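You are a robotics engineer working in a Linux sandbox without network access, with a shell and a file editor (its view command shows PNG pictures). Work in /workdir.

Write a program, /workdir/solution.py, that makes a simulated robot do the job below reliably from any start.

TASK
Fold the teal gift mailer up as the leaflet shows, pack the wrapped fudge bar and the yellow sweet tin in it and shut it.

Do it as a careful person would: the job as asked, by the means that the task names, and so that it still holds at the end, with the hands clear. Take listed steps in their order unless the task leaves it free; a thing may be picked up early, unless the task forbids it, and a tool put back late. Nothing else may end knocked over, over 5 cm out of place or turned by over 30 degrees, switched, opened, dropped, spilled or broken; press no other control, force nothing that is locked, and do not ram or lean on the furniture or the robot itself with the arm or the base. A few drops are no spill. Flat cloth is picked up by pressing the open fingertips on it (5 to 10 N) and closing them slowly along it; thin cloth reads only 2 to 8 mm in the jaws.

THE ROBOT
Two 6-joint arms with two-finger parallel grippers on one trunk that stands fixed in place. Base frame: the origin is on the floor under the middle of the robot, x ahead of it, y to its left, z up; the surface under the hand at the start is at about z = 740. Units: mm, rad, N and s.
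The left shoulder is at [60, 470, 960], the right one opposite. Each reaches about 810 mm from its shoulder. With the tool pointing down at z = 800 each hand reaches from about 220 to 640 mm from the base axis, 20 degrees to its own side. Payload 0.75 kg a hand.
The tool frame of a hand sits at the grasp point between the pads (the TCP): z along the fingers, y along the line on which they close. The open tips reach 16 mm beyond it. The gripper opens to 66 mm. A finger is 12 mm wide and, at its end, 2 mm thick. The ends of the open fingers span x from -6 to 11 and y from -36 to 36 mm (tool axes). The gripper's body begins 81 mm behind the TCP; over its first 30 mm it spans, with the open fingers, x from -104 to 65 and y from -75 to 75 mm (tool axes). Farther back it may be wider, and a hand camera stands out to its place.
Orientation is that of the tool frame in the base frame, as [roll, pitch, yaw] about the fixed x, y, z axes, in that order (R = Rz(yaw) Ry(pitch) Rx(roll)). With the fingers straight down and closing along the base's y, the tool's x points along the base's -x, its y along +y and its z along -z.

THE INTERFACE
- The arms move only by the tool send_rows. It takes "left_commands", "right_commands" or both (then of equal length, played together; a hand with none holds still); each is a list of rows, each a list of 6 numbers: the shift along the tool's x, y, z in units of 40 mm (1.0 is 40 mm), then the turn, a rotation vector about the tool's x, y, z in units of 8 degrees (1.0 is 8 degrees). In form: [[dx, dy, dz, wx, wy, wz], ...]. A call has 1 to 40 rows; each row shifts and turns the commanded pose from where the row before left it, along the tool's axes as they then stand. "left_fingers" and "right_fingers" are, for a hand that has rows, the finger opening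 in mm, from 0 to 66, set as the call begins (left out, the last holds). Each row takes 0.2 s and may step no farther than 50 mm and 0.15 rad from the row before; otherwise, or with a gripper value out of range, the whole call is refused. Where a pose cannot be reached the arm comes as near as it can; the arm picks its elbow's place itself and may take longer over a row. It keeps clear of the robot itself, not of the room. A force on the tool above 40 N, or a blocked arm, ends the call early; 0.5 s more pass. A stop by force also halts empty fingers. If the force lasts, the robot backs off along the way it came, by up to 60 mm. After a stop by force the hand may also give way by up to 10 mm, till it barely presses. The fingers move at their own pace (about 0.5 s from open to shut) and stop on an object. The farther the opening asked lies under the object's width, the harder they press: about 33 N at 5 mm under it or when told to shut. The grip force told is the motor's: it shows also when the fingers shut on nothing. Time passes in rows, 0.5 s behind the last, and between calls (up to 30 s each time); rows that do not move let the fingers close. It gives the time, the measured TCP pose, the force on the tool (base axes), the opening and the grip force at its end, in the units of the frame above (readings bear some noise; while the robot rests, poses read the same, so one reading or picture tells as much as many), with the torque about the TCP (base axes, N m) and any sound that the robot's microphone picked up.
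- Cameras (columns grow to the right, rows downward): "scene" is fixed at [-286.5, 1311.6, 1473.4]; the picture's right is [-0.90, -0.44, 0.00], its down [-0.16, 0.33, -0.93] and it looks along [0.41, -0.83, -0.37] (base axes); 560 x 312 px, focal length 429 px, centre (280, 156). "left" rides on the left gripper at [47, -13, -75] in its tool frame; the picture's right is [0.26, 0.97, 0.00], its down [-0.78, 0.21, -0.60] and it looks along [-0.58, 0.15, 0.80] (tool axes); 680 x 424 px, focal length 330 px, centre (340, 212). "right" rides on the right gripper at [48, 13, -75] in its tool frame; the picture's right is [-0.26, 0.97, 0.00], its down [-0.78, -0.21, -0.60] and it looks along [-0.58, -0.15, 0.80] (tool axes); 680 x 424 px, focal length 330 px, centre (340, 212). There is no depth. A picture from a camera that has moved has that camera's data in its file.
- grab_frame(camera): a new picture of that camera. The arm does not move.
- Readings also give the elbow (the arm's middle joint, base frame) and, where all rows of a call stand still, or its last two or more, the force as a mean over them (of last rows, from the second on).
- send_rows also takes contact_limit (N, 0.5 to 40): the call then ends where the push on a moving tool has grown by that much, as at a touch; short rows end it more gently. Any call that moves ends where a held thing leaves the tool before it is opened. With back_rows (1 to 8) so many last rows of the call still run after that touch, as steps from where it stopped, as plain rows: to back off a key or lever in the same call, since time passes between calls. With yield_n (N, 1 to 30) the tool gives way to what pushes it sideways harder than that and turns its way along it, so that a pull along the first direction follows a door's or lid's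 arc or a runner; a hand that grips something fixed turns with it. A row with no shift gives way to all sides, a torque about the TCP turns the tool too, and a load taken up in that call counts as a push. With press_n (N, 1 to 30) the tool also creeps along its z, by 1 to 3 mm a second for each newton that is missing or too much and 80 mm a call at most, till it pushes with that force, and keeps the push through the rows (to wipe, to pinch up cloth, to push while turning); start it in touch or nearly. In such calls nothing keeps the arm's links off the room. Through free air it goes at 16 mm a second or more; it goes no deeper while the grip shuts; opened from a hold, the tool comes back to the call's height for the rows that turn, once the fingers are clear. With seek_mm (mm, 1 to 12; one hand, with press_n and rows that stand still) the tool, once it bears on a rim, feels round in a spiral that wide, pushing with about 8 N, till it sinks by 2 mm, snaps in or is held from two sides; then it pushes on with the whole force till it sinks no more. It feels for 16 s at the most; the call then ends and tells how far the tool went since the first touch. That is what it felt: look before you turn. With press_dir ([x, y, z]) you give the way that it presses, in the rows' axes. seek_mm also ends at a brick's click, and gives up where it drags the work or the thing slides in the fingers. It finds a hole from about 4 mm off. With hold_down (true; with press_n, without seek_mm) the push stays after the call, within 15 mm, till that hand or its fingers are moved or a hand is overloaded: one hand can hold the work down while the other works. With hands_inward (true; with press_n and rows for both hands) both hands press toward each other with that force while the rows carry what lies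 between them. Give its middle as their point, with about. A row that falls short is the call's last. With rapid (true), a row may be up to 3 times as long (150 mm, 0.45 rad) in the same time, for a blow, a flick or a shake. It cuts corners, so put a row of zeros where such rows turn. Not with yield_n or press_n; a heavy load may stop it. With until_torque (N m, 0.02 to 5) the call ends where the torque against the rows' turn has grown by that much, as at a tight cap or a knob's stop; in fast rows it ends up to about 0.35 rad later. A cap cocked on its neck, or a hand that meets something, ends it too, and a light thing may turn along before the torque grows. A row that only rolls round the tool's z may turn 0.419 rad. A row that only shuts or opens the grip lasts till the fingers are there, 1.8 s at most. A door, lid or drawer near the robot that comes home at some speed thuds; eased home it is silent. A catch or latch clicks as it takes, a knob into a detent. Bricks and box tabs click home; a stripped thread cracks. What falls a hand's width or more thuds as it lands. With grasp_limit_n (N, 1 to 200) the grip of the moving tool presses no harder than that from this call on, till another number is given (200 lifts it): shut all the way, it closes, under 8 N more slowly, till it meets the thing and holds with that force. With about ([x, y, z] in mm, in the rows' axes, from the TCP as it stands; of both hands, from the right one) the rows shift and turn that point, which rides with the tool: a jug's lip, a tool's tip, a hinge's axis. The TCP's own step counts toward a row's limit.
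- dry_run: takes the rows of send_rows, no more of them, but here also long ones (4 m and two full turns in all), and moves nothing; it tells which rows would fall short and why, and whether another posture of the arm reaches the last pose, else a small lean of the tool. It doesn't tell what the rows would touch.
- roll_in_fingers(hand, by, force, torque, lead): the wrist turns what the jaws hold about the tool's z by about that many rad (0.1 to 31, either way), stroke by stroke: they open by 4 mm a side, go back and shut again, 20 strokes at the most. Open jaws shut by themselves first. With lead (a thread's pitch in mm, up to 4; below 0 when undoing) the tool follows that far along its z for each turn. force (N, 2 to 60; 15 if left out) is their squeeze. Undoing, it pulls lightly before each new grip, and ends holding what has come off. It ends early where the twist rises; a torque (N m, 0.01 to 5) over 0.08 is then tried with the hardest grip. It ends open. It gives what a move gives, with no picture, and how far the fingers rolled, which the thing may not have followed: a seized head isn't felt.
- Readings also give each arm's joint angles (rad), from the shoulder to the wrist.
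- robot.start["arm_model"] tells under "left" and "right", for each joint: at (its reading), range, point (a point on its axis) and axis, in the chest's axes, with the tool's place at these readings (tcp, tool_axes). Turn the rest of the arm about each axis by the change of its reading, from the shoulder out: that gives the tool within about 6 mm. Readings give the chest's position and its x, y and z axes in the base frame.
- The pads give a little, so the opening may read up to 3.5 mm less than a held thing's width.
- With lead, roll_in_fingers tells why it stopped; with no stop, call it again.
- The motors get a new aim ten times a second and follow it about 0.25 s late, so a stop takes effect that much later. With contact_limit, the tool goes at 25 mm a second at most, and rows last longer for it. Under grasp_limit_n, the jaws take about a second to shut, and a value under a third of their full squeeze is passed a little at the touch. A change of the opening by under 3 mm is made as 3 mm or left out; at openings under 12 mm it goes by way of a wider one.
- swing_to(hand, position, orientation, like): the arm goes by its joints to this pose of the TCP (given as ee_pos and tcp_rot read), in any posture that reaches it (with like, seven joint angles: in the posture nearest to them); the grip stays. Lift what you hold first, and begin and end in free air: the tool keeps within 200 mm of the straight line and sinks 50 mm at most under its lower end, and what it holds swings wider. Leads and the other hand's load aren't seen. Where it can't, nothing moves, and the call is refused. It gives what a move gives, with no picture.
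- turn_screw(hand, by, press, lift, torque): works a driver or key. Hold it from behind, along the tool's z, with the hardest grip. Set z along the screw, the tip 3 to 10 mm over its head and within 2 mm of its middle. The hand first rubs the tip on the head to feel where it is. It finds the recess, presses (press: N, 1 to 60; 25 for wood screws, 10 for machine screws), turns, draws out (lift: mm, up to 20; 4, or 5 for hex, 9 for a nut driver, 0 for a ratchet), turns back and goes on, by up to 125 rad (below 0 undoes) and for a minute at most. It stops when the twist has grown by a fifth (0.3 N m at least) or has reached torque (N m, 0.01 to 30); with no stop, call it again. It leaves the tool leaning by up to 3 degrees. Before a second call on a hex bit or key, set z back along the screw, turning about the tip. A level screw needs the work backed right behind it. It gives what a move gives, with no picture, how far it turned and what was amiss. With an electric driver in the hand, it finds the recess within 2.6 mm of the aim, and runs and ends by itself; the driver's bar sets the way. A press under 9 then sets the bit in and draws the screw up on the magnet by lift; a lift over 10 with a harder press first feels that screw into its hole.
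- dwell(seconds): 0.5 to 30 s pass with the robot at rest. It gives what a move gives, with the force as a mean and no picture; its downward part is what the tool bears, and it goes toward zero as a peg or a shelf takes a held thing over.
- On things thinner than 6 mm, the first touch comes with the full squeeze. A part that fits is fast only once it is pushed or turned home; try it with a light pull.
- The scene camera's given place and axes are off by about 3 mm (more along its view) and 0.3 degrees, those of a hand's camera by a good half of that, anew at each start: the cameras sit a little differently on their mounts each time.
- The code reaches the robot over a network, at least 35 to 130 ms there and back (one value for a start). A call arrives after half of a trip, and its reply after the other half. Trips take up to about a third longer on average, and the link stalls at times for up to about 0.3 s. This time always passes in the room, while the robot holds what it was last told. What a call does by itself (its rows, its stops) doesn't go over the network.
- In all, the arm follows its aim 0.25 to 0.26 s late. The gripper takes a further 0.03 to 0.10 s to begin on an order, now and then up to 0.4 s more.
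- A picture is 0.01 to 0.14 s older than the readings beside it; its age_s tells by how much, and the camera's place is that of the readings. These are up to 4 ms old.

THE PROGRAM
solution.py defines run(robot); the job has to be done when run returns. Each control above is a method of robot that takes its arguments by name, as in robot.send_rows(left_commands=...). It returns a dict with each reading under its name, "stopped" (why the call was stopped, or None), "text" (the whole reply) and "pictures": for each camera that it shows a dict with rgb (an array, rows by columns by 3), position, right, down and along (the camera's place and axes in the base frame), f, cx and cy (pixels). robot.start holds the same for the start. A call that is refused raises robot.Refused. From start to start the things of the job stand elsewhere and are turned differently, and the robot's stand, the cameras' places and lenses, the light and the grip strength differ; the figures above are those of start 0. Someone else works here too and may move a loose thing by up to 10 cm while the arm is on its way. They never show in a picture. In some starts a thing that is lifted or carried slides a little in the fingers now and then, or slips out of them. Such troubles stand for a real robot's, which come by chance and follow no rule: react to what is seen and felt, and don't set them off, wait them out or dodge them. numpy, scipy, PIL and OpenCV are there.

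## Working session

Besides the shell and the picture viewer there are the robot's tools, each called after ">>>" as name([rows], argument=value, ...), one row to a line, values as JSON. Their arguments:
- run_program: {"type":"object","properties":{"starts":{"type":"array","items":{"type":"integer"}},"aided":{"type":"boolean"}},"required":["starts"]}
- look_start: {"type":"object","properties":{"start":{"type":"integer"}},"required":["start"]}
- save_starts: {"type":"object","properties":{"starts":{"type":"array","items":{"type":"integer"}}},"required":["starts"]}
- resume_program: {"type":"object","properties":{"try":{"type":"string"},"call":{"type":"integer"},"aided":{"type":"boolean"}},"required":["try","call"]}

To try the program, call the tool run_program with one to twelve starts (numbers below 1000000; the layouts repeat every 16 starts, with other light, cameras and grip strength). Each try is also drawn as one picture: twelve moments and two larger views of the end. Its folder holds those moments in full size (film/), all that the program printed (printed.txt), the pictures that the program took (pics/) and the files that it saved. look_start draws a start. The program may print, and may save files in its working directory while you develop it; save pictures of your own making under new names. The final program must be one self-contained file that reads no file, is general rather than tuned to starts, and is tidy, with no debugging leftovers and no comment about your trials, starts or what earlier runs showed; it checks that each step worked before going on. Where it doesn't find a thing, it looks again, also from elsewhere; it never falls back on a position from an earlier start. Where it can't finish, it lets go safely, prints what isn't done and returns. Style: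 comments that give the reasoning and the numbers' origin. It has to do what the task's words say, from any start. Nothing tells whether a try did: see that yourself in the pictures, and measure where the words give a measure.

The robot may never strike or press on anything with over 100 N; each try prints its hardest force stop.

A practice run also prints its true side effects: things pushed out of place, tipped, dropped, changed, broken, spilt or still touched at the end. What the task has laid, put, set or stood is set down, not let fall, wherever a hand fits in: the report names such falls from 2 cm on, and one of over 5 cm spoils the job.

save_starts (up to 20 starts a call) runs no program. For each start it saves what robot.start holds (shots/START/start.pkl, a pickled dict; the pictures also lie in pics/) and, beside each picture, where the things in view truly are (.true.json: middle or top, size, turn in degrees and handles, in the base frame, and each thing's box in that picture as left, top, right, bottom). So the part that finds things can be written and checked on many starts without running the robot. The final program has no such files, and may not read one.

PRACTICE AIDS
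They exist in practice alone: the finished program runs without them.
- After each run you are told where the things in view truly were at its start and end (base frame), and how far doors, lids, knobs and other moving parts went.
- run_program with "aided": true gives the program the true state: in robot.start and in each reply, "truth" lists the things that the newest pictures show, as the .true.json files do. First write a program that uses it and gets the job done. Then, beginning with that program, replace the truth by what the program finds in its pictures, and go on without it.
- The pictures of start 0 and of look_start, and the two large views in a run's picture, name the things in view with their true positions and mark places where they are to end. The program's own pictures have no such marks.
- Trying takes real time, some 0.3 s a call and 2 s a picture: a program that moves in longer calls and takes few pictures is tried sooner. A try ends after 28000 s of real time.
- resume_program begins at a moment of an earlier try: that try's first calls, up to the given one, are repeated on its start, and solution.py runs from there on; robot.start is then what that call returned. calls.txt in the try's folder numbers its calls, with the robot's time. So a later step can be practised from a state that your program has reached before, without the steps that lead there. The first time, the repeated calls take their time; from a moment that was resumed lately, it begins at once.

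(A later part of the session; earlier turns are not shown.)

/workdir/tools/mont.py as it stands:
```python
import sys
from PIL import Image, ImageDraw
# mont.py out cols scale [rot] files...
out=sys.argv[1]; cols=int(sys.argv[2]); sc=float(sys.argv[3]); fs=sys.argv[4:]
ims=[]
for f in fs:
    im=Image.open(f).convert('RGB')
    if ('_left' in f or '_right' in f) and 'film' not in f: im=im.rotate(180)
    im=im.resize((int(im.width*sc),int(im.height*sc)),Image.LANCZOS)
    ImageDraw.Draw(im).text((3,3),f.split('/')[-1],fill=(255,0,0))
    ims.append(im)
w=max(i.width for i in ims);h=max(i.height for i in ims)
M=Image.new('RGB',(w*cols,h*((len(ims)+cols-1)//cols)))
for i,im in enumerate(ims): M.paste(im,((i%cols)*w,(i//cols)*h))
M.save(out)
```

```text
truly, parts that move: teal gift mailer left inner wall turns from 90 (shut) to 0 (open) degrees: 0 at the start, 0 to 109.6 on the way, 90.8 at the end; teal gift mailer left wall top turns from 90 (shut) to 0 (open) degrees: 0 at the start, -0.2 to 99.7 on the way, 88.5 at the end; teal gift mailer left outer wall turns from 90 (shut) to 0 (open) degrees: -0 at the start, -0 to 90.4 on the way, 89.5 at the end; teal gift mailer right back ear turns from 90 (shut) to 0 (open) degrees: 0 at the start, -41.4 to 160.2 on the way, 89.5 at the end; teal gift mailer back wall turns from 90 (shut) to 0 (open) degrees: -0 at the start, -0 to 152.5 on the way, 91.1 at the end; teal gift mailer right lid wing turns from 90 (shut) to 0 (open) degrees: 0 at the start, 0 to 172 on the way, 91.3 at the end; teal gift mailer left front ear turns from 90 (shut) to 0 (open) degrees: -0 at the start, -46 to 157.2 on the way, 89.5 at the end; teal gift mailer right outer wall turns from 90 (shut) to 0 (open) degrees: -0 at the start, -0 to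 90.4 on the way, 89.6 at the end
The mailer is folded, packed and shut.

start 149: the program ran to its end; ended at 1198 s after 519 calls; force stops 0; side effects: none; picture: runs/099_start149/film.png
truly, at the start (base frame, mm): teal gift mailer middle [304.0, -176.0, 741.0], turned -82.0 degrees; wrapped fudge bar middle [360.0, 157.0, 749.0], turned -10.0 degrees; teal gift mailer inside top [308.0, -176.0, 743.0], turned -82.0 degrees; yellow sweet tin middle [486.0, 172.0, 749.0], turned 43.0 degrees; teal gift mailer right lid wing middle [482.0, -253.0, 741.0], turned to 0.0 degrees (shut 90.0, open 0.0); teal gift mailer right back ear middle [400.0, -273.0, 741.0], turned to 0.0 degrees (shut 90.0, open 0.0); teal gift mailer right wall top middle [324.0, -328.0, 741.0], turned to 0.0 degrees (shut 90.0, open 0.0); teal gift mailer right outer wall middle [319.0, -294.0, 741.0], turned to -0.0 degrees (shut 90.0, open 0.0); teal gift mailer lid middle [469.0, -155.0, 741.0], turned to -0.0 degrees (shut 90.0, open 0.0); teal gift mailer right inner wall middle [328.0, -361.0, 741.0], turned to 0.0 degrees (shut 90.0, open 0.0); teal gift mailer back wall middle [387.0, -165.0, 741.0], turned to -0.0 degrees (shut 90.0, open 0.0); teal gift mailer tuck flap middle [547.0, -144.0, 741.0], turned to -0.0 degrees (shut 90.0, open 0.0); teal gift mailer left inner wall middle [279.0, 8.0, 741.0], turned to 0.0 degrees (shut 90.0, open 0.0); teal gift mailer left wall top middle [284.0, -25.0, 741.0], turned to 0.0 degrees (shut 90.0, open 0.0); teal gift mailer right front ear middle [236.0, -295.0, 741.0], turned to -0.0 degrees (shut 90.0, open 0.0); teal gift mailer left outer wall middle [288.0, -59.0, 741.0], turned to -0.0 degrees (shut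 90.0, open 0.0)
truly, at the end (base frame, mm): teal gift mailer left wall top middle [371.0, 179.0, 803.0], turned to 87.4 degrees (shut 90.0, open 0.0); teal gift mailer left lid wing middle [372.0, 171.0, 778.0], turned to 91.3 degrees (shut 90.0, open 0.0); teal gift mailer lid middle [371.0, 94.0, 800.0], turned to 91.3 degrees (shut 90.0, open 0.0); teal gift mailer left outer wall middle [371.0, 183.0, 772.0], turned to 89.5 degrees (shut 90.0, open 0.0); teal gift mailer left inner wall middle [371.0, 176.0, 773.0], turned to 91.9 degrees (shut 90.0, open 0.0); teal gift mailer front wall middle [317.0, 95.0, 772.0], turned to 89.2 degrees (shut 90.0, open 0.0); teal gift mailer tuck flap middle [320.0, 95.0, 771.0], turned to 88.3 degrees (shut 90.0, open 0.0); teal gift mailer back wall middle [423.0, 94.0, 772.0], turned to 91.2 degrees (shut 90.0, open 0.0); teal gift mailer right wall top middle [370.0, 9.0, 802.0], turned to 94.9 degrees (shut 90.0, open 0.0); teal gift mailer right lid wing middle [371.0, 17.0, 778.0], turned to 90.8 degrees (shut 90.0, open 0.0); teal gift mailer right inner wall middle [370.0, 13.0, 772.0], turned to 84.4 degrees (shut 90.0, open 0.0); teal gift mailer right outer wall middle [370.0, 6.0, 772.0], turned to 89.6 degrees (shut 90.0, open 0.0); leaflet middle [587.0, -600.0, 873.0], turned -94.0 degrees
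truly, parts that move: teal gift mailer right lid wing turns from 90 (shut) to 0 (open) degrees: 0 at the start, 0 to 172 on the way, 90.8 at the end; teal gift mailer right back ear turns from 90 (shut) to 0 (open) degrees: 0 at the start, -35.7 to 154.6 on the way, 89.5 at the end; teal gift mailer right wall top turns from 90 (shut) to 0 (open) degrees: 0 at the start, -0.1 to 98.2 on the way, 94.9 at the end; teal gift mailer right outer wall turns from 90 (shut) to 0 (open) degrees: -0 at the start, -0 to 90.4 on the way, 89.6 at the end; teal gift mailer lid turns from 90 (shut) to 0 (open) degrees: -0 at the start, -58.8 to 91.3 on the way, 91.3 at the end; teal gift mailer right inner wall turns from 90 (shut) to 0 (open) degrees: 0 at the start, -0.1 to 112.6 on the way, 84.4 at the end; teal gift mailer back wall turns from 90 (shut) to 0 (open) degrees: -0 at the start, -0 to 150.8 on the way, 91.2 at the end; teal gift mailer tuck flap turns from 90 (shut) to 0 (open) degrees: -0 at the start, -0 to 145.4 on the way, 88.3 at the end
The mailer is folded, packed and shut.

start 150: the program ran to its end; ended at 1127 s after 498 calls; force stops 0; side effects: none; picture: runs/099_start150/film.png
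truly, at the start (base frame, mm): teal gift mailer middle [368.0, -170.0, 741.0], turned -88.0 degrees; wrapped fudge bar middle [337.0, 178.0, 749.0], turned -28.0 degrees; teal gift mailer inside top [372.0, -170.0, 743.0], turned -88.0 degrees; yellow sweet tin middle [469.0, 84.0, 749.0], turned 2.0 degrees; teal gift mailer left inner wall middle [363.0, 16.0, 741.0], turned to 0.0 degrees (shut 90.0, open 0.0); teal gift mailer left wall top middle [364.0, -18.0, 741.0], turned to 0.0 degrees (shut 90.0, open 0.0); teal gift mailer right outer wall middle [372.0, -289.0, 741.0], turned to -0.0 degrees (shut 90.0, open 0.0); teal gift mailer right wall top middle [373.0, -323.0, 741.0], turned to 0.0 degrees (shut 90.0, open 0.0); teal gift mailer right back ear middle [454.0, -277.0, 741.0], turned to 0.0 degrees (shut 90.0, open 0.0); teal gift mailer left outer wall middle [365.0, -51.0, 741.0], turned to -0.0 degrees (shut 90.0, open 0.0); teal gift mailer right front ear middle [289.0, -281.0, 741.0], turned to -0.0 degrees (shut 90.0, open 0.0); teal gift mailer back wall middle [453.0, -168.0, 741.0], turned to -0.0 degrees (shut 90.0, open 0.0); teal gift mailer right inner wall middle [373.0, -356.0, 741.0], turned to 0.0 degrees (shut 90.0, open 0.0); teal gift mailer left front ear middle [283.0, -64.0, 741.0], turned to -0.0 degrees (shut 90.0, open 0.0); teal gift mailer front wall middle [285.0, -173.0, 741.0], turned to 0.0 degrees (shut 90.0, open 0.0); teal gift mailer left back ear middle [448.0, -60.0, 741.0], turned to 0.0 degrees (shut 90.0, open 0.0)
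truly, at the end (base frame, mm): teal gift mailer left wall top middle [368.0, 181.0, 803.0], turned to 88.4 degrees (shut 90.0, open 0.0); teal gift mailer left lid wing middle [369.0, 172.0, 778.0], turned to 91.3 degrees (shut 90.0, open 0.0); teal gift mailer lid middle [366.0, 95.0, 800.0], turned to 91.2 degrees (shut 90.0, open 0.0); teal gift mailer left outer wall middle [368.0, 184.0, 772.0], turned to 89.5 degrees (shut 90.0, open 0.0); teal gift mailer left inner wall middle [368.0, 177.0, 773.0], turned to 90.9 degrees (shut 90.0, open 0.0); teal gift mailer front wall middle [312.0, 97.0, 772.0], turned to 89.2 degrees (shut 90.0, open 0.0); teal gift mailer tuck flap middle [315.0, 97.0, 771.0], turned to 88.3 degrees (shut 90.0, open 0.0); teal gift mailer back wall middle [418.0, 94.0, 772.0], turned to 91.2 degrees (shut 90.0, open 0.0); teal gift mailer right wall top middle [363.0, 10.0, 802.0], turned to 93.6 degrees (shut 90.0, open 0.0); leaflet middle [525.0, -539.0, 873.0], turned -96.0 degrees; teal gift mailer right lid wing middle [364.0, 19.0, 778.0], turned to 92.0 degrees (shut 90.0, open 0.0); teal gift mailer right inner wall middle [363.0, 14.0, 772.0], turned to 85.7 degrees (shut 90.0, open 0.0); teal gift mailer right outer wall middle [362.0, 7.0, 772.0], turned to 89.6 degrees (shut 90.0, open 0.0)
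truly, parts that move: teal gift mailer left inner wall turns from 90 (shut) to 0 (open) degrees: 0 at the start, 0 to 116.9 on the way, 90.9 at the end; teal gift mailer left wall top turns from 90 (shut) to 0 (open) degrees: 0 at the start, -0.3 to 99.7 on the way, 88.4 at the end; teal gift mailer right outer wall turns from 90 (shut) to 0 (open) degrees: -0 at the start, -0 to 90.4 on the way, 89.6 at the end; teal gift mailer right wall top turns from 90 (shut) to 0 (open) degrees: 0 at the start, -0.1 to 97 on the way, 93.6 at the end; teal gift mailer right back ear turns from 90 (shut) to 0 (open) degrees: 0 at the start, -31.8 to 158.2 on the way, 89.5 at the end; teal gift mailer left outer wall turns from 90 (shut) to 0 (open) degrees: -0 at the start, -0.1 to 90.4 on the way, 89.5 at the end; teal gift mailer right front ear turns from 90 (shut) to 0 (open) degrees: -0 at the start, -39.3 to 157 on the way, 89.5 at the end; teal gift mailer back wall turns from 90 (shut) to 0 (open) degrees: -0 at the start, -0 to 149.8 on the way, 91.2 at the end
The mailer is folded, packed and shut.

start 151: the program ran to its end; ended at 1107 s after 503 calls; force stops 0; side effects: none; picture: runs/099_start151/film.png
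truly, at the start (base frame, mm): teal gift mailer middle [349.0, -185.0, 741.0], turned -93.0 degrees; wrapped fudge bar middle [279.0, 118.0, 749.0], turned 13.0 degrees; teal gift mailer inside top [353.0, -185.0, 743.0], turned -93.0 degrees; yellow sweet tin middle [489.0, 167.0, 749.0], turned 29.0 degrees; teal gift mailer left inner wall middle [360.0, 1.0, 741.0], turned to 0.0 degrees (shut 90.0, open 0.0); teal gift mailer left wall top middle [358.0, -33.0, 741.0], turned to 0.0 degrees (shut 90.0, open 0.0); teal gift mailer back wall middle [433.0, -190.0, 741.0], turned to -0.0 degrees (shut 90.0, open 0.0); teal gift mailer right outer wall middle [342.0, -304.0, 741.0], turned to -0.0 degrees (shut 90.0, open 0.0); teal gift mailer front wall middle [266.0, -180.0, 741.0], turned to 0.0 degrees (shut 90.0, open 0.0); teal gift mailer right back ear middle [425.0, -298.0, 741.0], turned to 0.0 degrees (shut 90.0, open 0.0); teal gift mailer left outer wall middle [356.0, -66.0, 741.0], turned to -0.0 degrees (shut 90.0, open 0.0); teal gift mailer right front ear middle [260.0, -289.0, 741.0], turned to -0.0 degrees (shut 90.0, open 0.0); teal gift mailer right wall top middle [340.0, -338.0, 741.0], turned to 0.0 degrees (shut 90.0, open 0.0); teal gift mailer left front ear middle [273.0, -72.0, 741.0], turned to -0.0 degrees (shut 90.0, open 0.0); teal gift mailer left back ear middle [438.0, -82.0, 741.0], turned to 0.0 degrees (shut 90.0, open 0.0); teal gift mailer lid middle [516.0, -195.0, 741.0], turned to -0.0 degrees (shut 90.0, open 0.0)
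truly, at the end (base frame, mm): teal gift mailer middle [357.0, 106.0, 741.0], turned -91.0 degrees; teal gift mailer left wall top middle [358.0, 191.0, 803.0], turned to 88.9 degrees (shut 90.0, open 0.0); teal gift mailer left lid wing middle [359.0, 182.0, 778.0], turned to 91.1 degrees (shut 90.0, open 0.0); teal gift mailer lid middle [357.0, 106.0, 800.0], turned to 91.4 degrees (shut 90.0, open 0.0); teal gift mailer left outer wall middle [358.0, 194.0, 772.0], turned to 89.5 degrees (shut 90.0, open 0.0); teal gift mailer front wall middle [303.0, 107.0, 772.0], turned to 89.2 degrees (shut 90.0, open 0.0); teal gift mailer tuck flap middle [306.0, 107.0, 771.0], turned to 88.2 degrees (shut 90.0, open 0.0); teal gift mailer back wall middle [409.0, 104.0, 772.0], turned to 91.2 degrees (shut 90.0, open 0.0); teal gift mailer right wall top middle [355.0, 20.0, 802.0], turned to 93.7 degrees (shut 90.0, open 0.0); teal gift mailer right inner wall middle [355.0, 24.0, 772.0], turned to 85.6 degrees (shut 90.0, open 0.0); teal gift mailer right outer wall middle [355.0, 17.0, 772.0], turned to 89.6 degrees (shut 90.0, open 0.0); leaflet middle [533.0, -555.0, 873.0], turned -96.0 degrees
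truly, parts that move: teal gift mailer left inner wall turns from 90 (shut) to 0 (open) degrees: 0 at the start, 0 to 120 on the way, 90.4 at the end; teal gift mailer left wall top turns from 90 (shut) to 0 (open) degrees: 0 at the start, -0.1 to 99.7 on the way, 88.9 at the end; teal gift mailer back wall turns from 90 (shut) to 0 (open) degrees: -0 at the start, -0.1 to 151.6 on the way, 91.2 at the end; teal gift mailer right outer wall turns from 90 (shut) to 0 (open) degrees: -0 at the start, -0 to 90.4 on the way, 89.6 at the end; teal gift mailer front wall turns from 90 (shut) to 0 (open) degrees: 0 at the start, 0 to 147.2 on the way, 89.2 at the end; teal gift mailer right back ear turns from 90 (shut) to 0 (open) degrees: 0 at the start, -38.6 to 157.9 on the way, 89.5 at the end; teal gift mailer left outer wall turns from 90 (shut) to 0 (open) degrees: -0 at the start, -0 to 90.4 on the way, 89.5 at the end; teal gift mailer right front ear turns from 90 (shut) to 0 (open) degrees: -0 at the start, -28.4 to 151.9 on the way, 89.5 at the end
The mailer is folded, packed and shut.

start 152: the program ran to its end; ended at 1097 s after 490 calls; force stops 0; side effects: none; picture: runs/099_start152/film.png
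truly, at the start (base frame, mm): teal gift mailer middle [327.0, -101.0, 741.0], turned -84.0 degrees; wrapped fudge bar middle [305.0, 221.0, 749.0], turned -18.0 degrees; teal gift mailer inside top [331.0, -100.0, 743.0], turned -84.0 degrees; yellow sweet tin middle [497.0, 180.0, 749.0], turned -5.0 degrees; teal gift mailer right outer wall middle [339.0, -219.0, 741.0], turned to -0.0 degrees (shut 90.0, open 0.0); teal gift mailer front wall middle [244.0, -109.0, 741.0], turned to 0.0 degrees (shut 90.0, open 0.0); teal gift mailer back wall middle [411.0, -92.0, 741.0], turned to -0.0 degrees (shut 90.0, open 0.0); teal gift mailer right front ear middle [256.0, -217.0, 741.0], turned to -0.0 degrees (shut 90.0, open 0.0); teal gift mailer right back ear middle [420.0, -200.0, 741.0], turned to 0.0 degrees (shut 90.0, open 0.0); teal gift mailer right wall top middle [343.0, -253.0, 741.0], turned to 0.0 degrees (shut 90.0, open 0.0); teal gift mailer right inner wall middle [346.0, -286.0, 741.0], turned to 0.0 degrees (shut 90.0, open 0.0); teal gift mailer left outer wall middle [315.0, 18.0, 741.0], turned to -0.0 degrees (shut 90.0, open 0.0); teal gift mailer left back ear middle [399.0, 16.0, 741.0], turned to 0.0 degrees (shut 90.0, open 0.0); teal gift mailer lid middle [493.0, -84.0, 741.0], turned to -0.0 degrees (shut 90.0, open 0.0); teal gift mailer right lid wing middle [503.0, -183.0, 741.0], turned to 0.0 degrees (shut 90.0, open 0.0); teal gift mailer left wall top middle [312.0, 51.0, 741.0], turned to 0.0 degrees (shut 90.0, open 0.0)
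truly, at the end (base frame, mm): teal gift mailer middle [367.0, 105.0, 741.0], turned -92.0 degrees; teal gift mailer left wall top middle [370.0, 191.0, 803.0], turned to 87.6 degrees (shut 90.0, open 0.0); teal gift mailer lid middle [368.0, 105.0, 800.0], turned to 91.3 degrees (shut 90.0, open 0.0); teal gift mailer left lid wing middle [371.0, 182.0, 778.0], turned to 91.0 degrees (shut 90.0, open 0.0); teal gift mailer left outer wall middle [370.0, 194.0, 772.0], turned to 89.5 degrees (shut 90.0, open 0.0); teal gift mailer left inner wall middle [370.0, 187.0, 773.0], turned to 91.8 degrees (shut 90.0, open 0.0); teal gift mailer front wall middle [313.0, 107.0, 772.0], turned to 89.2 degrees (shut 90.0, open 0.0); teal gift mailer tuck flap middle [316.0, 107.0, 771.0], turned to 88.2 degrees (shut 90.0, open 0.0); teal gift mailer back wall middle [420.0, 104.0, 772.0], turned to 91.2 degrees (shut 90.0, open 0.0); teal gift mailer right wall top middle [365.0, 20.0, 802.0], turned to 93.4 degrees (shut 90.0, open 0.0); teal gift mailer right inner wall middle [365.0, 24.0, 772.0], turned to 85.9 degrees (shut 90.0, open 0.0); teal gift mailer right outer wall middle [364.0, 17.0, 772.0], turned to 89.6 degrees (shut 90.0, open 0.0); leaflet middle [532.0, -599.0, 873.0], turned -78.0 degrees
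truly, parts that move: teal gift mailer right outer wall turns from 90 (shut) to 0 (open) degrees: -0 at the start, -0 to 90.4 on the way, 89.6 at the end; teal gift mailer front wall turns from 90 (shut) to 0 (open) degrees: 0 at the start, 0 to 151.5 on the way, 89.2 at the end; teal gift mailer back wall turns from 90 (shut) to 0 (open) degrees: -0 at the start, -0 to 150.6 on the way, 91.2 at the end; teal gift mailer right front ear turns from 90 (shut) to 0 (open) degrees: -0 at the start, -46.2 to 154.9 on the way, 89.5 at the end; teal gift mailer right back ear turns from 90 (shut) to 0 (open) degrees: 0 at the start, -34.7 to 155.2 on the way, 89.5 at the end; teal gift mailer right wall top turns from 90 (shut) to 0 (open) degrees: 0 at the start, 0 to 98.2 on the way, 93.4 at the end; teal gift mailer right inner wall turns from 90 (shut) to 0 (open) degrees: 0 at the start, 0 to 114.8 on the way, 85.9 at the end; teal gift mailer left outer wall turns from 90 (shut) to 0 (open) degrees: -0 at the start, -0 to 90.4 on the way, 89.5 at the end
The mailer is folded, packed and shut.

start 153: the program ran to its end; ended at 1112 s after 489 calls; force stops 0; side effects: none; picture: runs/099_start153/film.png
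truly, at the start (base frame, mm): teal gift mailer middle [316.0, -120.0, 741.0], turned -73.0 degrees; wrapped fudge bar middle [336.0, 177.0, 749.0], turned 16.0 degrees; teal gift mailer inside top [320.0, -119.0, 743.0], turned -73.0 degrees; yellow sweet tin middle [525.0, 184.0, 749.0], turned 1.0 degrees; teal gift mailer left inner wall middle [261.0, 58.0, 741.0], turned to 0.0 degrees (shut 90.0, open 0.0); teal gift mailer left wall top middle [271.0, 26.0, 741.0], turned to 0.0 degrees (shut 90.0, open 0.0); teal gift mailer left back ear middle [363.0, 8.0, 741.0], turned to 0.0 degrees (shut 90.0, open 0.0); teal gift mailer back wall middle [396.0, -96.0, 741.0], turned to -0.0 degrees (shut 90.0, open 0.0); teal gift mailer left outer wall middle [281.0, -6.0, 741.0], turned to -0.0 degrees (shut 90.0, open 0.0); teal gift mailer front wall middle [236.0, -145.0, 741.0], turned to 0.0 degrees (shut 90.0, open 0.0); teal gift mailer left lid wing middle [446.0, 24.0, 741.0], turned to 0.0 degrees (shut 90.0, open 0.0); teal gift mailer right outer wall middle [351.0, -234.0, 741.0], turned to -0.0 degrees (shut 90.0, open 0.0); teal gift mailer right back ear middle [427.0, -200.0, 741.0], turned to 0.0 degrees (shut 90.0, open 0.0); teal gift mailer right front ear middle [269.0, -248.0, 741.0], turned to -0.0 degrees (shut 90.0, open 0.0); teal gift mailer right wall top middle [361.0, -266.0, 741.0], turned to 0.0 degrees (shut 90.0, open 0.0); teal gift mailer left front ear middle [205.0, -41.0, 741.0], turned to -0.0 degrees (shut 90.0, open 0.0)
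truly, at the end (base frame, mm): teal gift mailer left wall top middle [374.0, 181.0, 803.0], turned to 86.8 degrees (shut 90.0, open 0.0); teal gift mailer left lid wing middle [374.0, 172.0, 778.0], turned to 91.0 degrees (shut 90.0, open 0.0); teal gift mailer left outer wall middle [374.0, 184.0, 772.0], turned to 89.6 degrees (shut 90.0, open 0.0); teal gift mailer lid middle [370.0, 96.0, 800.0], turned to 91.5 degrees (shut 90.0, open 0.0); teal gift mailer left inner wall middle [374.0, 177.0, 773.0], turned to 92.5 degrees (shut 90.0, open 0.0); teal gift mailer front wall middle [316.0, 98.0, 772.0], turned to 89.3 degrees (shut 90.0, open 0.0); teal gift mailer tuck flap middle [319.0, 98.0, 771.0], turned to 88.1 degrees (shut 90.0, open 0.0); teal gift mailer back wall middle [423.0, 94.0, 772.0], turned to 91.1 degrees (shut 90.0, open 0.0); teal gift mailer right wall top middle [366.0, 11.0, 802.0], turned to 93.6 degrees (shut 90.0, open 0.0); teal gift mailer right inner wall middle [366.0, 15.0, 772.0], turned to 85.7 degrees (shut 90.0, open 0.0); teal gift mailer right outer wall middle [366.0, 8.0, 772.0], turned to 89.6 degrees (shut 90.0, open 0.0); leaflet middle [621.0, -547.0, 873.0], turned -98.0 degrees
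truly, parts that move: teal gift mailer left inner wall turns from 90 (shut) to 0 (open) degrees: 0 at the start, -0.1 to 116.3 on the way, 92.5 at the end; teal gift mailer left wall top turns from 90 (shut) to 0 (open) degrees: 0 at the start, 0 to 99.7 on the way, 86.8 at the end; teal gift mailer left back ear turns from 90 (shut) to 0 (open) degrees: 0 at the start, -31.6 to 157.9 on the way, 89.5 at the end; teal gift mailer back wall turns from 90 (shut) to 0 (open) degrees: -0 at the start, -0 to 149.7 on the way, 91.1 at the end; teal gift mailer left outer wall turns from 90 (shut) to 0 (open) degrees: -0 at the start, -0 to 90.4 on the way, 89.6 at the end; teal gift mailer front wall turns from 90 (shut) to 0 (open) degrees: 0 at the start, 0 to 151.8 on the way, 89.3 at the end; teal gift mailer left lid wing turns from 90 (shut) to 0 (open) degrees: 0 at the start, -10.2 to 172 on the way, 91 at the end; teal gift mailer right outer wall turns from 90 (shut) to 0 (open) degrees: -0 at the start, -0 to 90.4 on the way, 89.6 at the end
The mailer is folded, packed and shut.

start 154: the program ran to its end; ended at 1143 s after 526 calls; force stops 1, the hardest at 40 N; side effects: none; picture: runs/099_start154/film.png
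truly, at the start (base frame, mm): teal gift mailer middle [269.0, -87.0, 741.0], turned -93.0 degrees; wrapped fudge bar middle [333.0, 211.0, 749.0], turned 22.0 degrees; teal gift mailer inside top [273.0, -87.0, 743.0], turned -93.0 degrees; yellow sweet tin middle [429.0, 111.0, 749.0], turned 6.0 degrees; teal gift mailer right back ear middle [347.0, -199.0, 741.0], turned to 0.0 degrees (shut 90.0, open 0.0); teal gift mailer right lid wing middle [431.0, -193.0, 741.0], turned to 0.0 degrees (shut 90.0, open 0.0); teal gift mailer back wall middle [353.0, -91.0, 741.0], turned to -0.0 degrees (shut 90.0, open 0.0); teal gift mailer lid middle [435.0, -94.0, 741.0], turned to -0.0 degrees (shut 90.0, open 0.0); teal gift mailer right outer wall middle [264.0, -206.0, 741.0], turned to -0.0 degrees (shut 90.0, open 0.0); teal gift mailer right wall top middle [262.0, -239.0, 741.0], turned to 0.0 degrees (shut 90.0, open 0.0); teal gift mailer tuck flap middle [514.0, -98.0, 741.0], turned to -0.0 degrees (shut 90.0, open 0.0); teal gift mailer right inner wall middle [261.0, -273.0, 741.0], turned to 0.0 degrees (shut 90.0, open 0.0); teal gift mailer left inner wall middle [277.0, 99.0, 741.0], turned to 0.0 degrees (shut 90.0, open 0.0); teal gift mailer left lid wing middle [440.0, 5.0, 741.0], turned to 0.0 degrees (shut 90.0, open 0.0); teal gift mailer left wall top middle [276.0, 66.0, 741.0], turned to 0.0 degrees (shut 90.0, open 0.0); teal gift mailer left back ear middle [356.0, 18.0, 741.0], turned to 0.0 degrees (shut 90.0, open 0.0)
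truly, at the end (base frame, mm): teal gift mailer middle [373.0, 102.0, 741.0], turned -93.0 degrees; teal gift mailer left wall top middle [378.0, 187.0, 802.0], turned to 92.2 degrees (shut 90.0, open 0.0); teal gift mailer lid middle [374.0, 102.0, 800.0], turned to 91.3 degrees (shut 90.0, open 0.0); teal gift mailer left lid wing middle [379.0, 179.0, 778.0], turned to 89.9 degrees (shut 90.0, open 0.0); teal gift mailer left outer wall middle [378.0, 190.0, 772.0], turned to 89.6 degrees (shut 90.0, open 0.0); teal gift mailer left inner wall middle [378.0, 183.0, 772.0], turned to 87.2 degrees (shut 90.0, open 0.0); teal gift mailer front wall middle [319.0, 105.0, 772.0], turned to 89.2 degrees (shut 90.0, open 0.0); teal gift mailer tuck flap middle [322.0, 105.0, 771.0], turned to 88.2 degrees (shut 90.0, open 0.0); teal gift mailer back wall middle [426.0, 99.0, 772.0], turned to 91.2 degrees (shut 90.0, open 0.0); teal gift mailer right wall top middle [368.0, 17.0, 802.0], turned to 93.8 degrees (shut 90.0, open 0.0); teal gift mailer right lid wing middle [370.0, 25.0, 778.0], turned to 90.0 degrees (shut 90.0, open 0.0); teal gift mailer right inner wall middle [368.0, 21.0, 772.0], turned to 85.6 degrees (shut 90.0, open 0.0); teal gift mailer right outer wall middle [368.0, 14.0, 772.0], turned to 89.6 degrees (shut 90.0, open 0.0); leaflet middle [579.0, -583.0, 873.0], turned -79.0 degrees
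truly, parts that move: teal gift mailer right back ear turns from 90 (shut) to 0 (open) degrees: 0 at the start, -37.5 to 161.8 on the way, 89.5 at the end; teal gift mailer right lid wing turns from 90 (shut) to 0 (open) degrees: 0 at the start, 0 to 172 on the way, 90 at the end; teal gift mailer back wall turns from 90 (shut) to 0 (open) degrees: -0 at the start, -0 to 151.4 on the way, 91.2 at the end; teal gift mailer lid turns from 90 (shut) to 0 (open) degrees: -0 at the start, -54.3 to 91.4 on the way, 91.3 at the end; teal gift mailer right outer wall turns from 90 (shut) to 0 (open) degrees: -0 at the start, -0 to 90.4 on the way, 89.6 at the end; teal gift mailer right wall top turns from 90 (shut) to 0 (open) degrees: 0 at the start, -0.2 to 98.9 on the way, 93.8 at the end; teal gift mailer tuck flap turns from 90 (shut) to 0 (open) degrees: -0 at the start, -0 to 139.7 on the way, 88.2 at the end; teal gift mailer right inner wall turns from 90 (shut) to 0 (open) degrees: 0 at the start, 0 to 116 on the way, 85.6 at the end
The mailer is folded, packed and shut.

start 155: the program ran to its end; ended at 1132 s after 520 calls; force stops 0; side effects: none; picture: runs/099_start155/film.png
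truly, at the start (base frame, mm): teal gift mailer middle [287.0, -144.0, 741.0], turned -103.0 degrees; wrapped fudge bar middle [329.0, 167.0, 749.0], turned 12.0 degrees; teal gift mailer inside top [291.0, -145.0, 743.0], turned -103.0 degrees; yellow sweet tin middle [569.0, 105.0, 749.0], turned -5.0 degrees; teal gift mailer right lid wing middle [426.0, -280.0, 741.0], turned to 0.0 degrees (shut 90.0, open 0.0); teal gift mailer right back ear middle [342.0, -269.0, 741.0], turned to 0.0 degrees (shut 90.0, open 0.0); teal gift mailer lid middle [449.0, -183.0, 741.0], turned to -0.0 degrees (shut 90.0, open 0.0); teal gift mailer tuck flap middle [525.0, -201.0, 741.0], turned to -0.0 degrees (shut 90.0, open 0.0); teal gift mailer back wall middle [369.0, -164.0, 741.0], turned to -0.0 degrees (shut 90.0, open 0.0); teal gift mailer right outer wall middle [259.0, -260.0, 741.0], turned to -0.0 degrees (shut 90.0, open 0.0); teal gift mailer right wall top middle [251.0, -293.0, 741.0], turned to 0.0 degrees (shut 90.0, open 0.0); teal gift mailer left inner wall middle [330.0, 37.0, 741.0], turned to 0.0 degrees (shut 90.0, open 0.0); teal gift mailer right inner wall middle [244.0, -325.0, 741.0], turned to 0.0 degrees (shut 90.0, open 0.0); teal gift mailer left lid wing middle [472.0, -86.0, 741.0], turned to 0.0 degrees (shut 90.0, open 0.0); teal gift mailer left wall top middle [322.0, 4.0, 741.0], turned to 0.0 degrees (shut 90.0, open 0.0); leaflet middle [540.0, -551.0, 873.0], turned -101.0 degrees
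truly, at the end (base frame, mm): teal gift mailer left wall top middle [373.0, 193.0, 803.0], turned to 86.9 degrees (shut 90.0, open 0.0); teal gift mailer lid middle [368.0, 108.0, 800.0], turned to 91.4 degrees (shut 90.0, open 0.0); teal gift mailer left front ear middle [343.0, 195.0, 771.0], turned to 89.5 degrees (shut 90.0, open 0.0); teal gift mailer left lid wing middle [374.0, 184.0, 778.0], turned to 91.0 degrees (shut 90.0, open 0.0); teal gift mailer left inner wall middle [373.0, 189.0, 773.0], turned to 92.4 degrees (shut 90.0, open 0.0); teal gift mailer left outer wall middle [374.0, 196.0, 772.0], turned to 89.6 degrees (shut 90.0, open 0.0); teal gift mailer front wall middle [313.0, 112.0, 772.0], turned to 89.2 degrees (shut 90.0, open 0.0); teal gift mailer tuck flap middle [316.0, 111.0, 771.0], turned to 88.2 degrees (shut 90.0, open 0.0); teal gift mailer right wall top middle [361.0, 23.0, 802.0], turned to 93.2 degrees (shut 90.0, open 0.0); teal gift mailer back wall middle [420.0, 104.0, 772.0], turned to 91.2 degrees (shut 90.0, open 0.0); teal gift mailer right lid wing middle [363.0, 31.0, 778.0], turned to 90.9 degrees (shut 90.0, open 0.0); teal gift mailer right inner wall middle [361.0, 26.0, 772.0], turned to 86.1 degrees (shut 90.0, open 0.0); teal gift mailer right outer wall middle [361.0, 19.0, 772.0], turned to 89.6 degrees (shut 90.0, open 0.0); leaflet middle [540.0, -551.0, 873.0], turned -101.0 degrees
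truly, parts that move: teal gift mailer right lid wing turns from 90 (shut) to 0 (open) degrees: 0 at the start, 0 to 172 on the way, 90.9 at the end; teal gift mailer right back ear turns from 90 (shut) to 0 (open) degrees: 0 at the start, -31.2 to 156.2 on the way, 89.5 at the end; teal gift mailer lid turns from 90 (shut) to 0 (open) degrees: -0 at the start, -55.1 to 91.4 on the way, 91.4 at the end; teal gift mailer tuck flap turns from 90 (shut) to 0 (open) degrees: -0 at the start, -0 to 141.7 on the way, 88.2 at the end; teal gift mailer back wall turns from 90 (shut) to 0 (open) degrees: -0 at the start, -0 to 149.6 on the way, 91.2 at the end; teal gift mailer right outer wall turns from 90 (shut) to 0 (open) degrees: -0 at the start, -0 to 90.4 on the way, 89.6 at the end; teal gift mailer right wall top turns from 90 (shut) to 0 (open) degrees: 0 at the start, -0.3 to 97.2 on the way, 93.2 at the end; teal gift mailer left inner wall turns from 90 (shut) to 0 (open) degrees: 0 at the start, -0.1 to 115 on the way, 92.4 at the end
The mailer is folded, packed and shut.

start 156: the program ran to its end; ended at 340 s after 168 calls; force stops 0; side effects: none; picture: runs/099_start156/film.png
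truly, at the start (base frame, mm): teal gift mailer middle [349.0, -175.0, 741.0], turned -76.0 degrees; wrapped fudge bar middle [269.0, 102.0, 749.0], turned 1.0 degrees; teal gift mailer inside top [352.0, -174.0, 743.0], turned -76.0 degrees; yellow sweet tin middle [557.0, 113.0, 749.0], turned -1.0 degrees; teal gift mailer left inner wall middle [302.0, 6.0, 741.0], turned to 0.0 degrees (shut 90.0, open 0.0); teal gift mailer right outer wall middle [378.0, -290.0, 741.0], turned to -0.0 degrees (shut 90.0, open 0.0); teal gift mailer left wall top middle [311.0, -27.0, 741.0], turned to 0.0 degrees (shut 90.0, open 0.0); teal gift mailer right wall top middle [386.0, -323.0, 741.0], turned to 0.0 degrees (shut 90.0, open 0.0); teal gift mailer right back ear middle [455.0, -259.0, 741.0], turned to 0.0 degrees (shut 90.0, open 0.0); teal gift mailer right inner wall middle [395.0, -355.0, 741.0], turned to 0.0 degrees (shut 90.0, open 0.0); teal gift mailer left outer wall middle [319.0, -59.0, 741.0], turned to -0.0 degrees (shut 90.0, open 0.0); teal gift mailer right front ear middle [295.0, -300.0, 741.0], turned to -0.0 degrees (shut 90.0, open 0.0); teal gift mailer back wall middle [430.0, -154.0, 741.0], turned to -0.0 degrees (shut 90.0, open 0.0); teal gift mailer left front ear middle [242.0, -90.0, 741.0], turned to -0.0 degrees (shut 90.0, open 0.0); teal gift mailer front wall middle [267.0, -196.0, 741.0], turned to 0.0 degrees (shut 90.0, open 0.0); teal gift mailer left back ear middle [402.0, -49.0, 741.0], turned to 0.0 degrees (shut 90.0, open 0.0)
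truly, at the end (base frame, mm): teal gift mailer middle [386.0, -267.0, 742.0], turned 98.0 degrees; wrapped fudge bar middle [288.0, 326.0, 749.0], turned 0.0 degrees; teal gift mailer inside top [382.0, -267.0, 743.0], turned 98.0 degrees; yellow sweet tin middle [288.0, 258.0, 749.0], turned -1.0 degrees; teal gift mailer tuck flap middle [213.0, -290.0, 889.0], turned to 14.7 degrees (shut 90.0, open 0.0); teal gift mailer left lid wing middle [272.0, -382.0, 827.0], turned to 0.3 degrees (shut 90.0, open 0.0); teal gift mailer lid middle [259.0, -284.0, 826.0], turned to -0.1 degrees (shut 90.0, open 0.0); teal gift mailer left back ear middle [329.0, -384.0, 763.0], turned to -0.0 degrees (shut 90.0, open 0.0); teal gift mailer right lid wing middle [246.0, -185.0, 827.0], turned to 0.6 degrees (shut 90.0, open 0.0); teal gift mailer back wall middle [313.0, -277.0, 765.0], turned to 48.8 degrees (shut 90.0, open 0.0); teal gift mailer left outer wall middle [402.0, -385.0, 742.0], turned to 0.1 degrees (shut 90.0, open 0.0); teal gift mailer left wall top middle [406.0, -418.0, 742.0], turned to 0.4 degrees (shut 90.0, open 0.0); teal gift mailer left inner wall middle [411.0, -451.0, 742.0], turned to 0.5 degrees (shut 90.0, open 0.0); teal gift mailer right back ear middle [300.0, -169.0, 763.0], turned to -0.1 degrees (shut 90.0, open 0.0); teal gift mailer left front ear middle [482.0, -363.0, 742.0], turned to 0.3 degrees (shut 90.0, open 0.0); teal gift mailer front wall middle [469.0, -256.0, 742.0], turned to -0.1 degrees (shut 90.0, open 0.0)
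truly, parts that move: teal gift mailer left inner wall turns from 90 (shut) to 0 (open) degrees: 0 at the start, 0 to 0.5 on the way, 0.5 at the end; teal gift mailer right outer wall turns from 90 (shut) to 0 (open) degrees: -0 at the start, -0 to 0.5 on the way, 0 at the end; teal gift mailer left wall top turns from 90 (shut) to 0 (open) degrees: 0 at the start, 0 to 0.4 on the way, 0.4 at the end; teal gift mailer right wall top turns from 90 (shut) to 0 (open) degrees: 0 at the start, 0 to 0.8 on the way, 0.8 at the end; teal gift mailer right back ear turns from 90 (shut) to 0 (open) degrees: 0 at the start, -0.1 to 0.1 on the way, -0.1 at the end; teal gift mailer right inner wall turns from 90 (shut) to 0 (open) degrees: 0 at the start, 0 to 0.6 on the way, 0.6 at the end; teal gift mailer left outer wall turns from 90 (shut) to 0 (open) degrees: -0 at the start, -0 to 0.8 on the way, 0.1 at the end; teal gift mailer right front ear turns from 90 (shut) to 0 (open) degrees: -0 at the start, -0.2 to 0.1 on the way, -0.2 at the end
Stopped, as the mailer could not be made out. Not done: front and back wall; ears; side walls; packing; shutting the lid.

start 157: the program ran to its end; ended at 1135 s after 511 calls; force stops 0; side effects: none; picture: runs/099_start157/film.png
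truly, at the start (base frame, mm): teal gift mailer middle [327.0, -157.0, 741.0], turned -77.0 degrees; wrapped fudge bar middle [303.0, 149.0, 749.0], turned 3.0 degrees; teal gift mailer inside top [331.0, -156.0, 743.0], turned -77.0 degrees; yellow sweet tin middle [497.0, 104.0, 749.0], turned 19.0 degrees; teal gift mailer left inner wall middle [285.0, 24.0, 741.0], turned to 0.0 degrees (shut 90.0, open 0.0); teal gift mailer left wall top middle [293.0, -8.0, 741.0], turned to 0.0 degrees (shut 90.0, open 0.0); teal gift mailer left back ear middle [383.0, -33.0, 741.0], turned to 0.0 degrees (shut 90.0, open 0.0); teal gift mailer front wall middle [245.0, -176.0, 741.0], turned to 0.0 degrees (shut 90.0, open 0.0); teal gift mailer left outer wall middle [300.0, -41.0, 741.0], turned to -0.0 degrees (shut 90.0, open 0.0); teal gift mailer back wall middle [409.0, -138.0, 741.0], turned to -0.0 degrees (shut 90.0, open 0.0); teal gift mailer right outer wall middle [354.0, -273.0, 741.0], turned to -0.0 degrees (shut 90.0, open 0.0); teal gift mailer left lid wing middle [467.0, -23.0, 741.0], turned to 0.0 degrees (shut 90.0, open 0.0); teal gift mailer right front ear middle [271.0, -281.0, 741.0], turned to -0.0 degrees (shut 90.0, open 0.0); teal gift mailer left front ear middle [222.0, -70.0, 741.0], turned to -0.0 degrees (shut 90.0, open 0.0); teal gift mailer right back ear middle [432.0, -244.0, 741.0], turned to 0.0 degrees (shut 90.0, open 0.0); teal gift mailer right wall top middle [361.0, -306.0, 741.0], turned to 0.0 degrees (shut 90.0, open 0.0)
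truly, at the end (base frame, mm): teal gift mailer middle [359.0, 94.0, 741.0], turned -92.0 degrees; teal gift mailer left wall top middle [363.0, 179.0, 803.0], turned to 86.4 degrees (shut 90.0, open 0.0); teal gift mailer left lid wing middle [363.0, 170.0, 778.0], turned to 90.5 degrees (shut 90.0, open 0.0); teal gift mailer lid middle [360.0, 94.0, 800.0], turned to 91.3 degrees (shut 90.0, open 0.0); teal gift mailer left outer wall middle [363.0, 182.0, 772.0], turned to 89.6 degrees (shut 90.0, open 0.0); teal gift mailer left inner wall middle [363.0, 175.0, 773.0], turned to 93.0 degrees (shut 90.0, open 0.0); teal gift mailer front wall middle [305.0, 96.0, 772.0], turned to 89.2 degrees (shut 90.0, open 0.0); teal gift mailer tuck flap middle [308.0, 96.0, 771.0], turned to 88.2 degrees (shut 90.0, open 0.0); teal gift mailer back wall middle [412.0, 91.0, 772.0], turned to 91.2 degrees (shut 90.0, open 0.0); teal gift mailer right wall top middle [356.0, 8.0, 802.0], turned to 93.7 degrees (shut 90.0, open 0.0); teal gift mailer right inner wall middle [356.0, 12.0, 772.0], turned to 85.6 degrees (shut 90.0, open 0.0); teal gift mailer right outer wall middle [356.0, 5.0, 772.0], turned to 89.6 degrees (shut 90.0, open 0.0); leaflet middle [530.0, -544.0, 873.0], turned -93.0 degrees
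truly, parts that move: teal gift mailer left inner wall turns from 90 (shut) to 0 (open) degrees: 0 at the start, -0.1 to 120.3 on the way, 93 at the end; teal gift mailer left wall top turns from 90 (shut) to 0 (open) degrees: 0 at the start, -0.1 to 99.6 on the way, 86.4 at the end; teal gift mailer left back ear turns from 90 (shut) to 0 (open) degrees: 0 at the start, -37.5 to 157.4 on the way, 89.5 at the end; teal gift mailer front wall turns from 90 (shut) to 0 (open) degrees: 0 at the start, 0 to 150.8 on the way, 89.2 at the end; teal gift mailer left outer wall turns from 90 (shut) to 0 (open) degrees: -0 at the start, -0 to 90.4 on the way, 89.6 at the end; teal gift mailer back wall turns from 90 (shut) to 0 (open) degrees: -0 at the start, -0 to 151.4 on the way, 91.2 at the end; teal gift mailer right outer wall turns from 90 (shut) to 0 (open) degrees: -0 at the start, -0 to 90.4 on the way, 89.6 at the end; teal gift mailer left lid wing turns from 90 (shut) to 0 (open) degrees: 0 at the start, -11.8 to 172 on the way, 90.5 at the end
The mailer is folded, packed and shut.
```

```bash
cd /workdir && cat > /tmp/t4.py <<'EOF'
import numpy as np
L=[l.split() for l in open('runs/099_start156/calls.txt') if l[0].isdigit()]
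t=np.array([0]+[float(l[1]) for l in L]); dt=np.diff(t)
print(' '.join('\n[%s L %.0f]'%(L[i][0],t[i+1]) if L[i][3]=='grab_frame' else '%.1f'%dt[i] for i in range(105,len(L))))
EOF
python3 /tmp/t4.py; cd runs/099_start156/pics; ls *.png | tail -10 | tr '\n' ' '; python3 /workdir/tools/mont.py /tmp/m.png 3 0.62 $(ls *.png | tail -9)
```

```text
1.6 2.0 3.1 2.8 
[110 L 214] 2.9 2.7 1.6 0.8 0.9 0.8 2.9 1.9 3.7 0.8 1.3 1.6 3.8 
[124 L 239] 3.6 3.3 1.4 2.4 1.7 0.8 0.8 1.9 7.1 10.6 3.6 2.0 2.7 4.0 
[139 L 285] 2.6 1.6 0.8 0.9 0.8 2.8 2.0 4.6 0.9 1.2 1.7 4.3 
[152 L 310] 3.5 
[154 L 313] 4.5 
[156 L 318] 3.1 
[158 L 321] 3.4 
[160 L 325] 5.9 
[162 L 331] 1.6 1.1 0.8 1.0 1.0 3.5
123_right.png 136_right.png 152_left.png 169_right.png 184_right.png 186_right.png 188_right.png 191_right.png 193_right.png 195_right.png 
```

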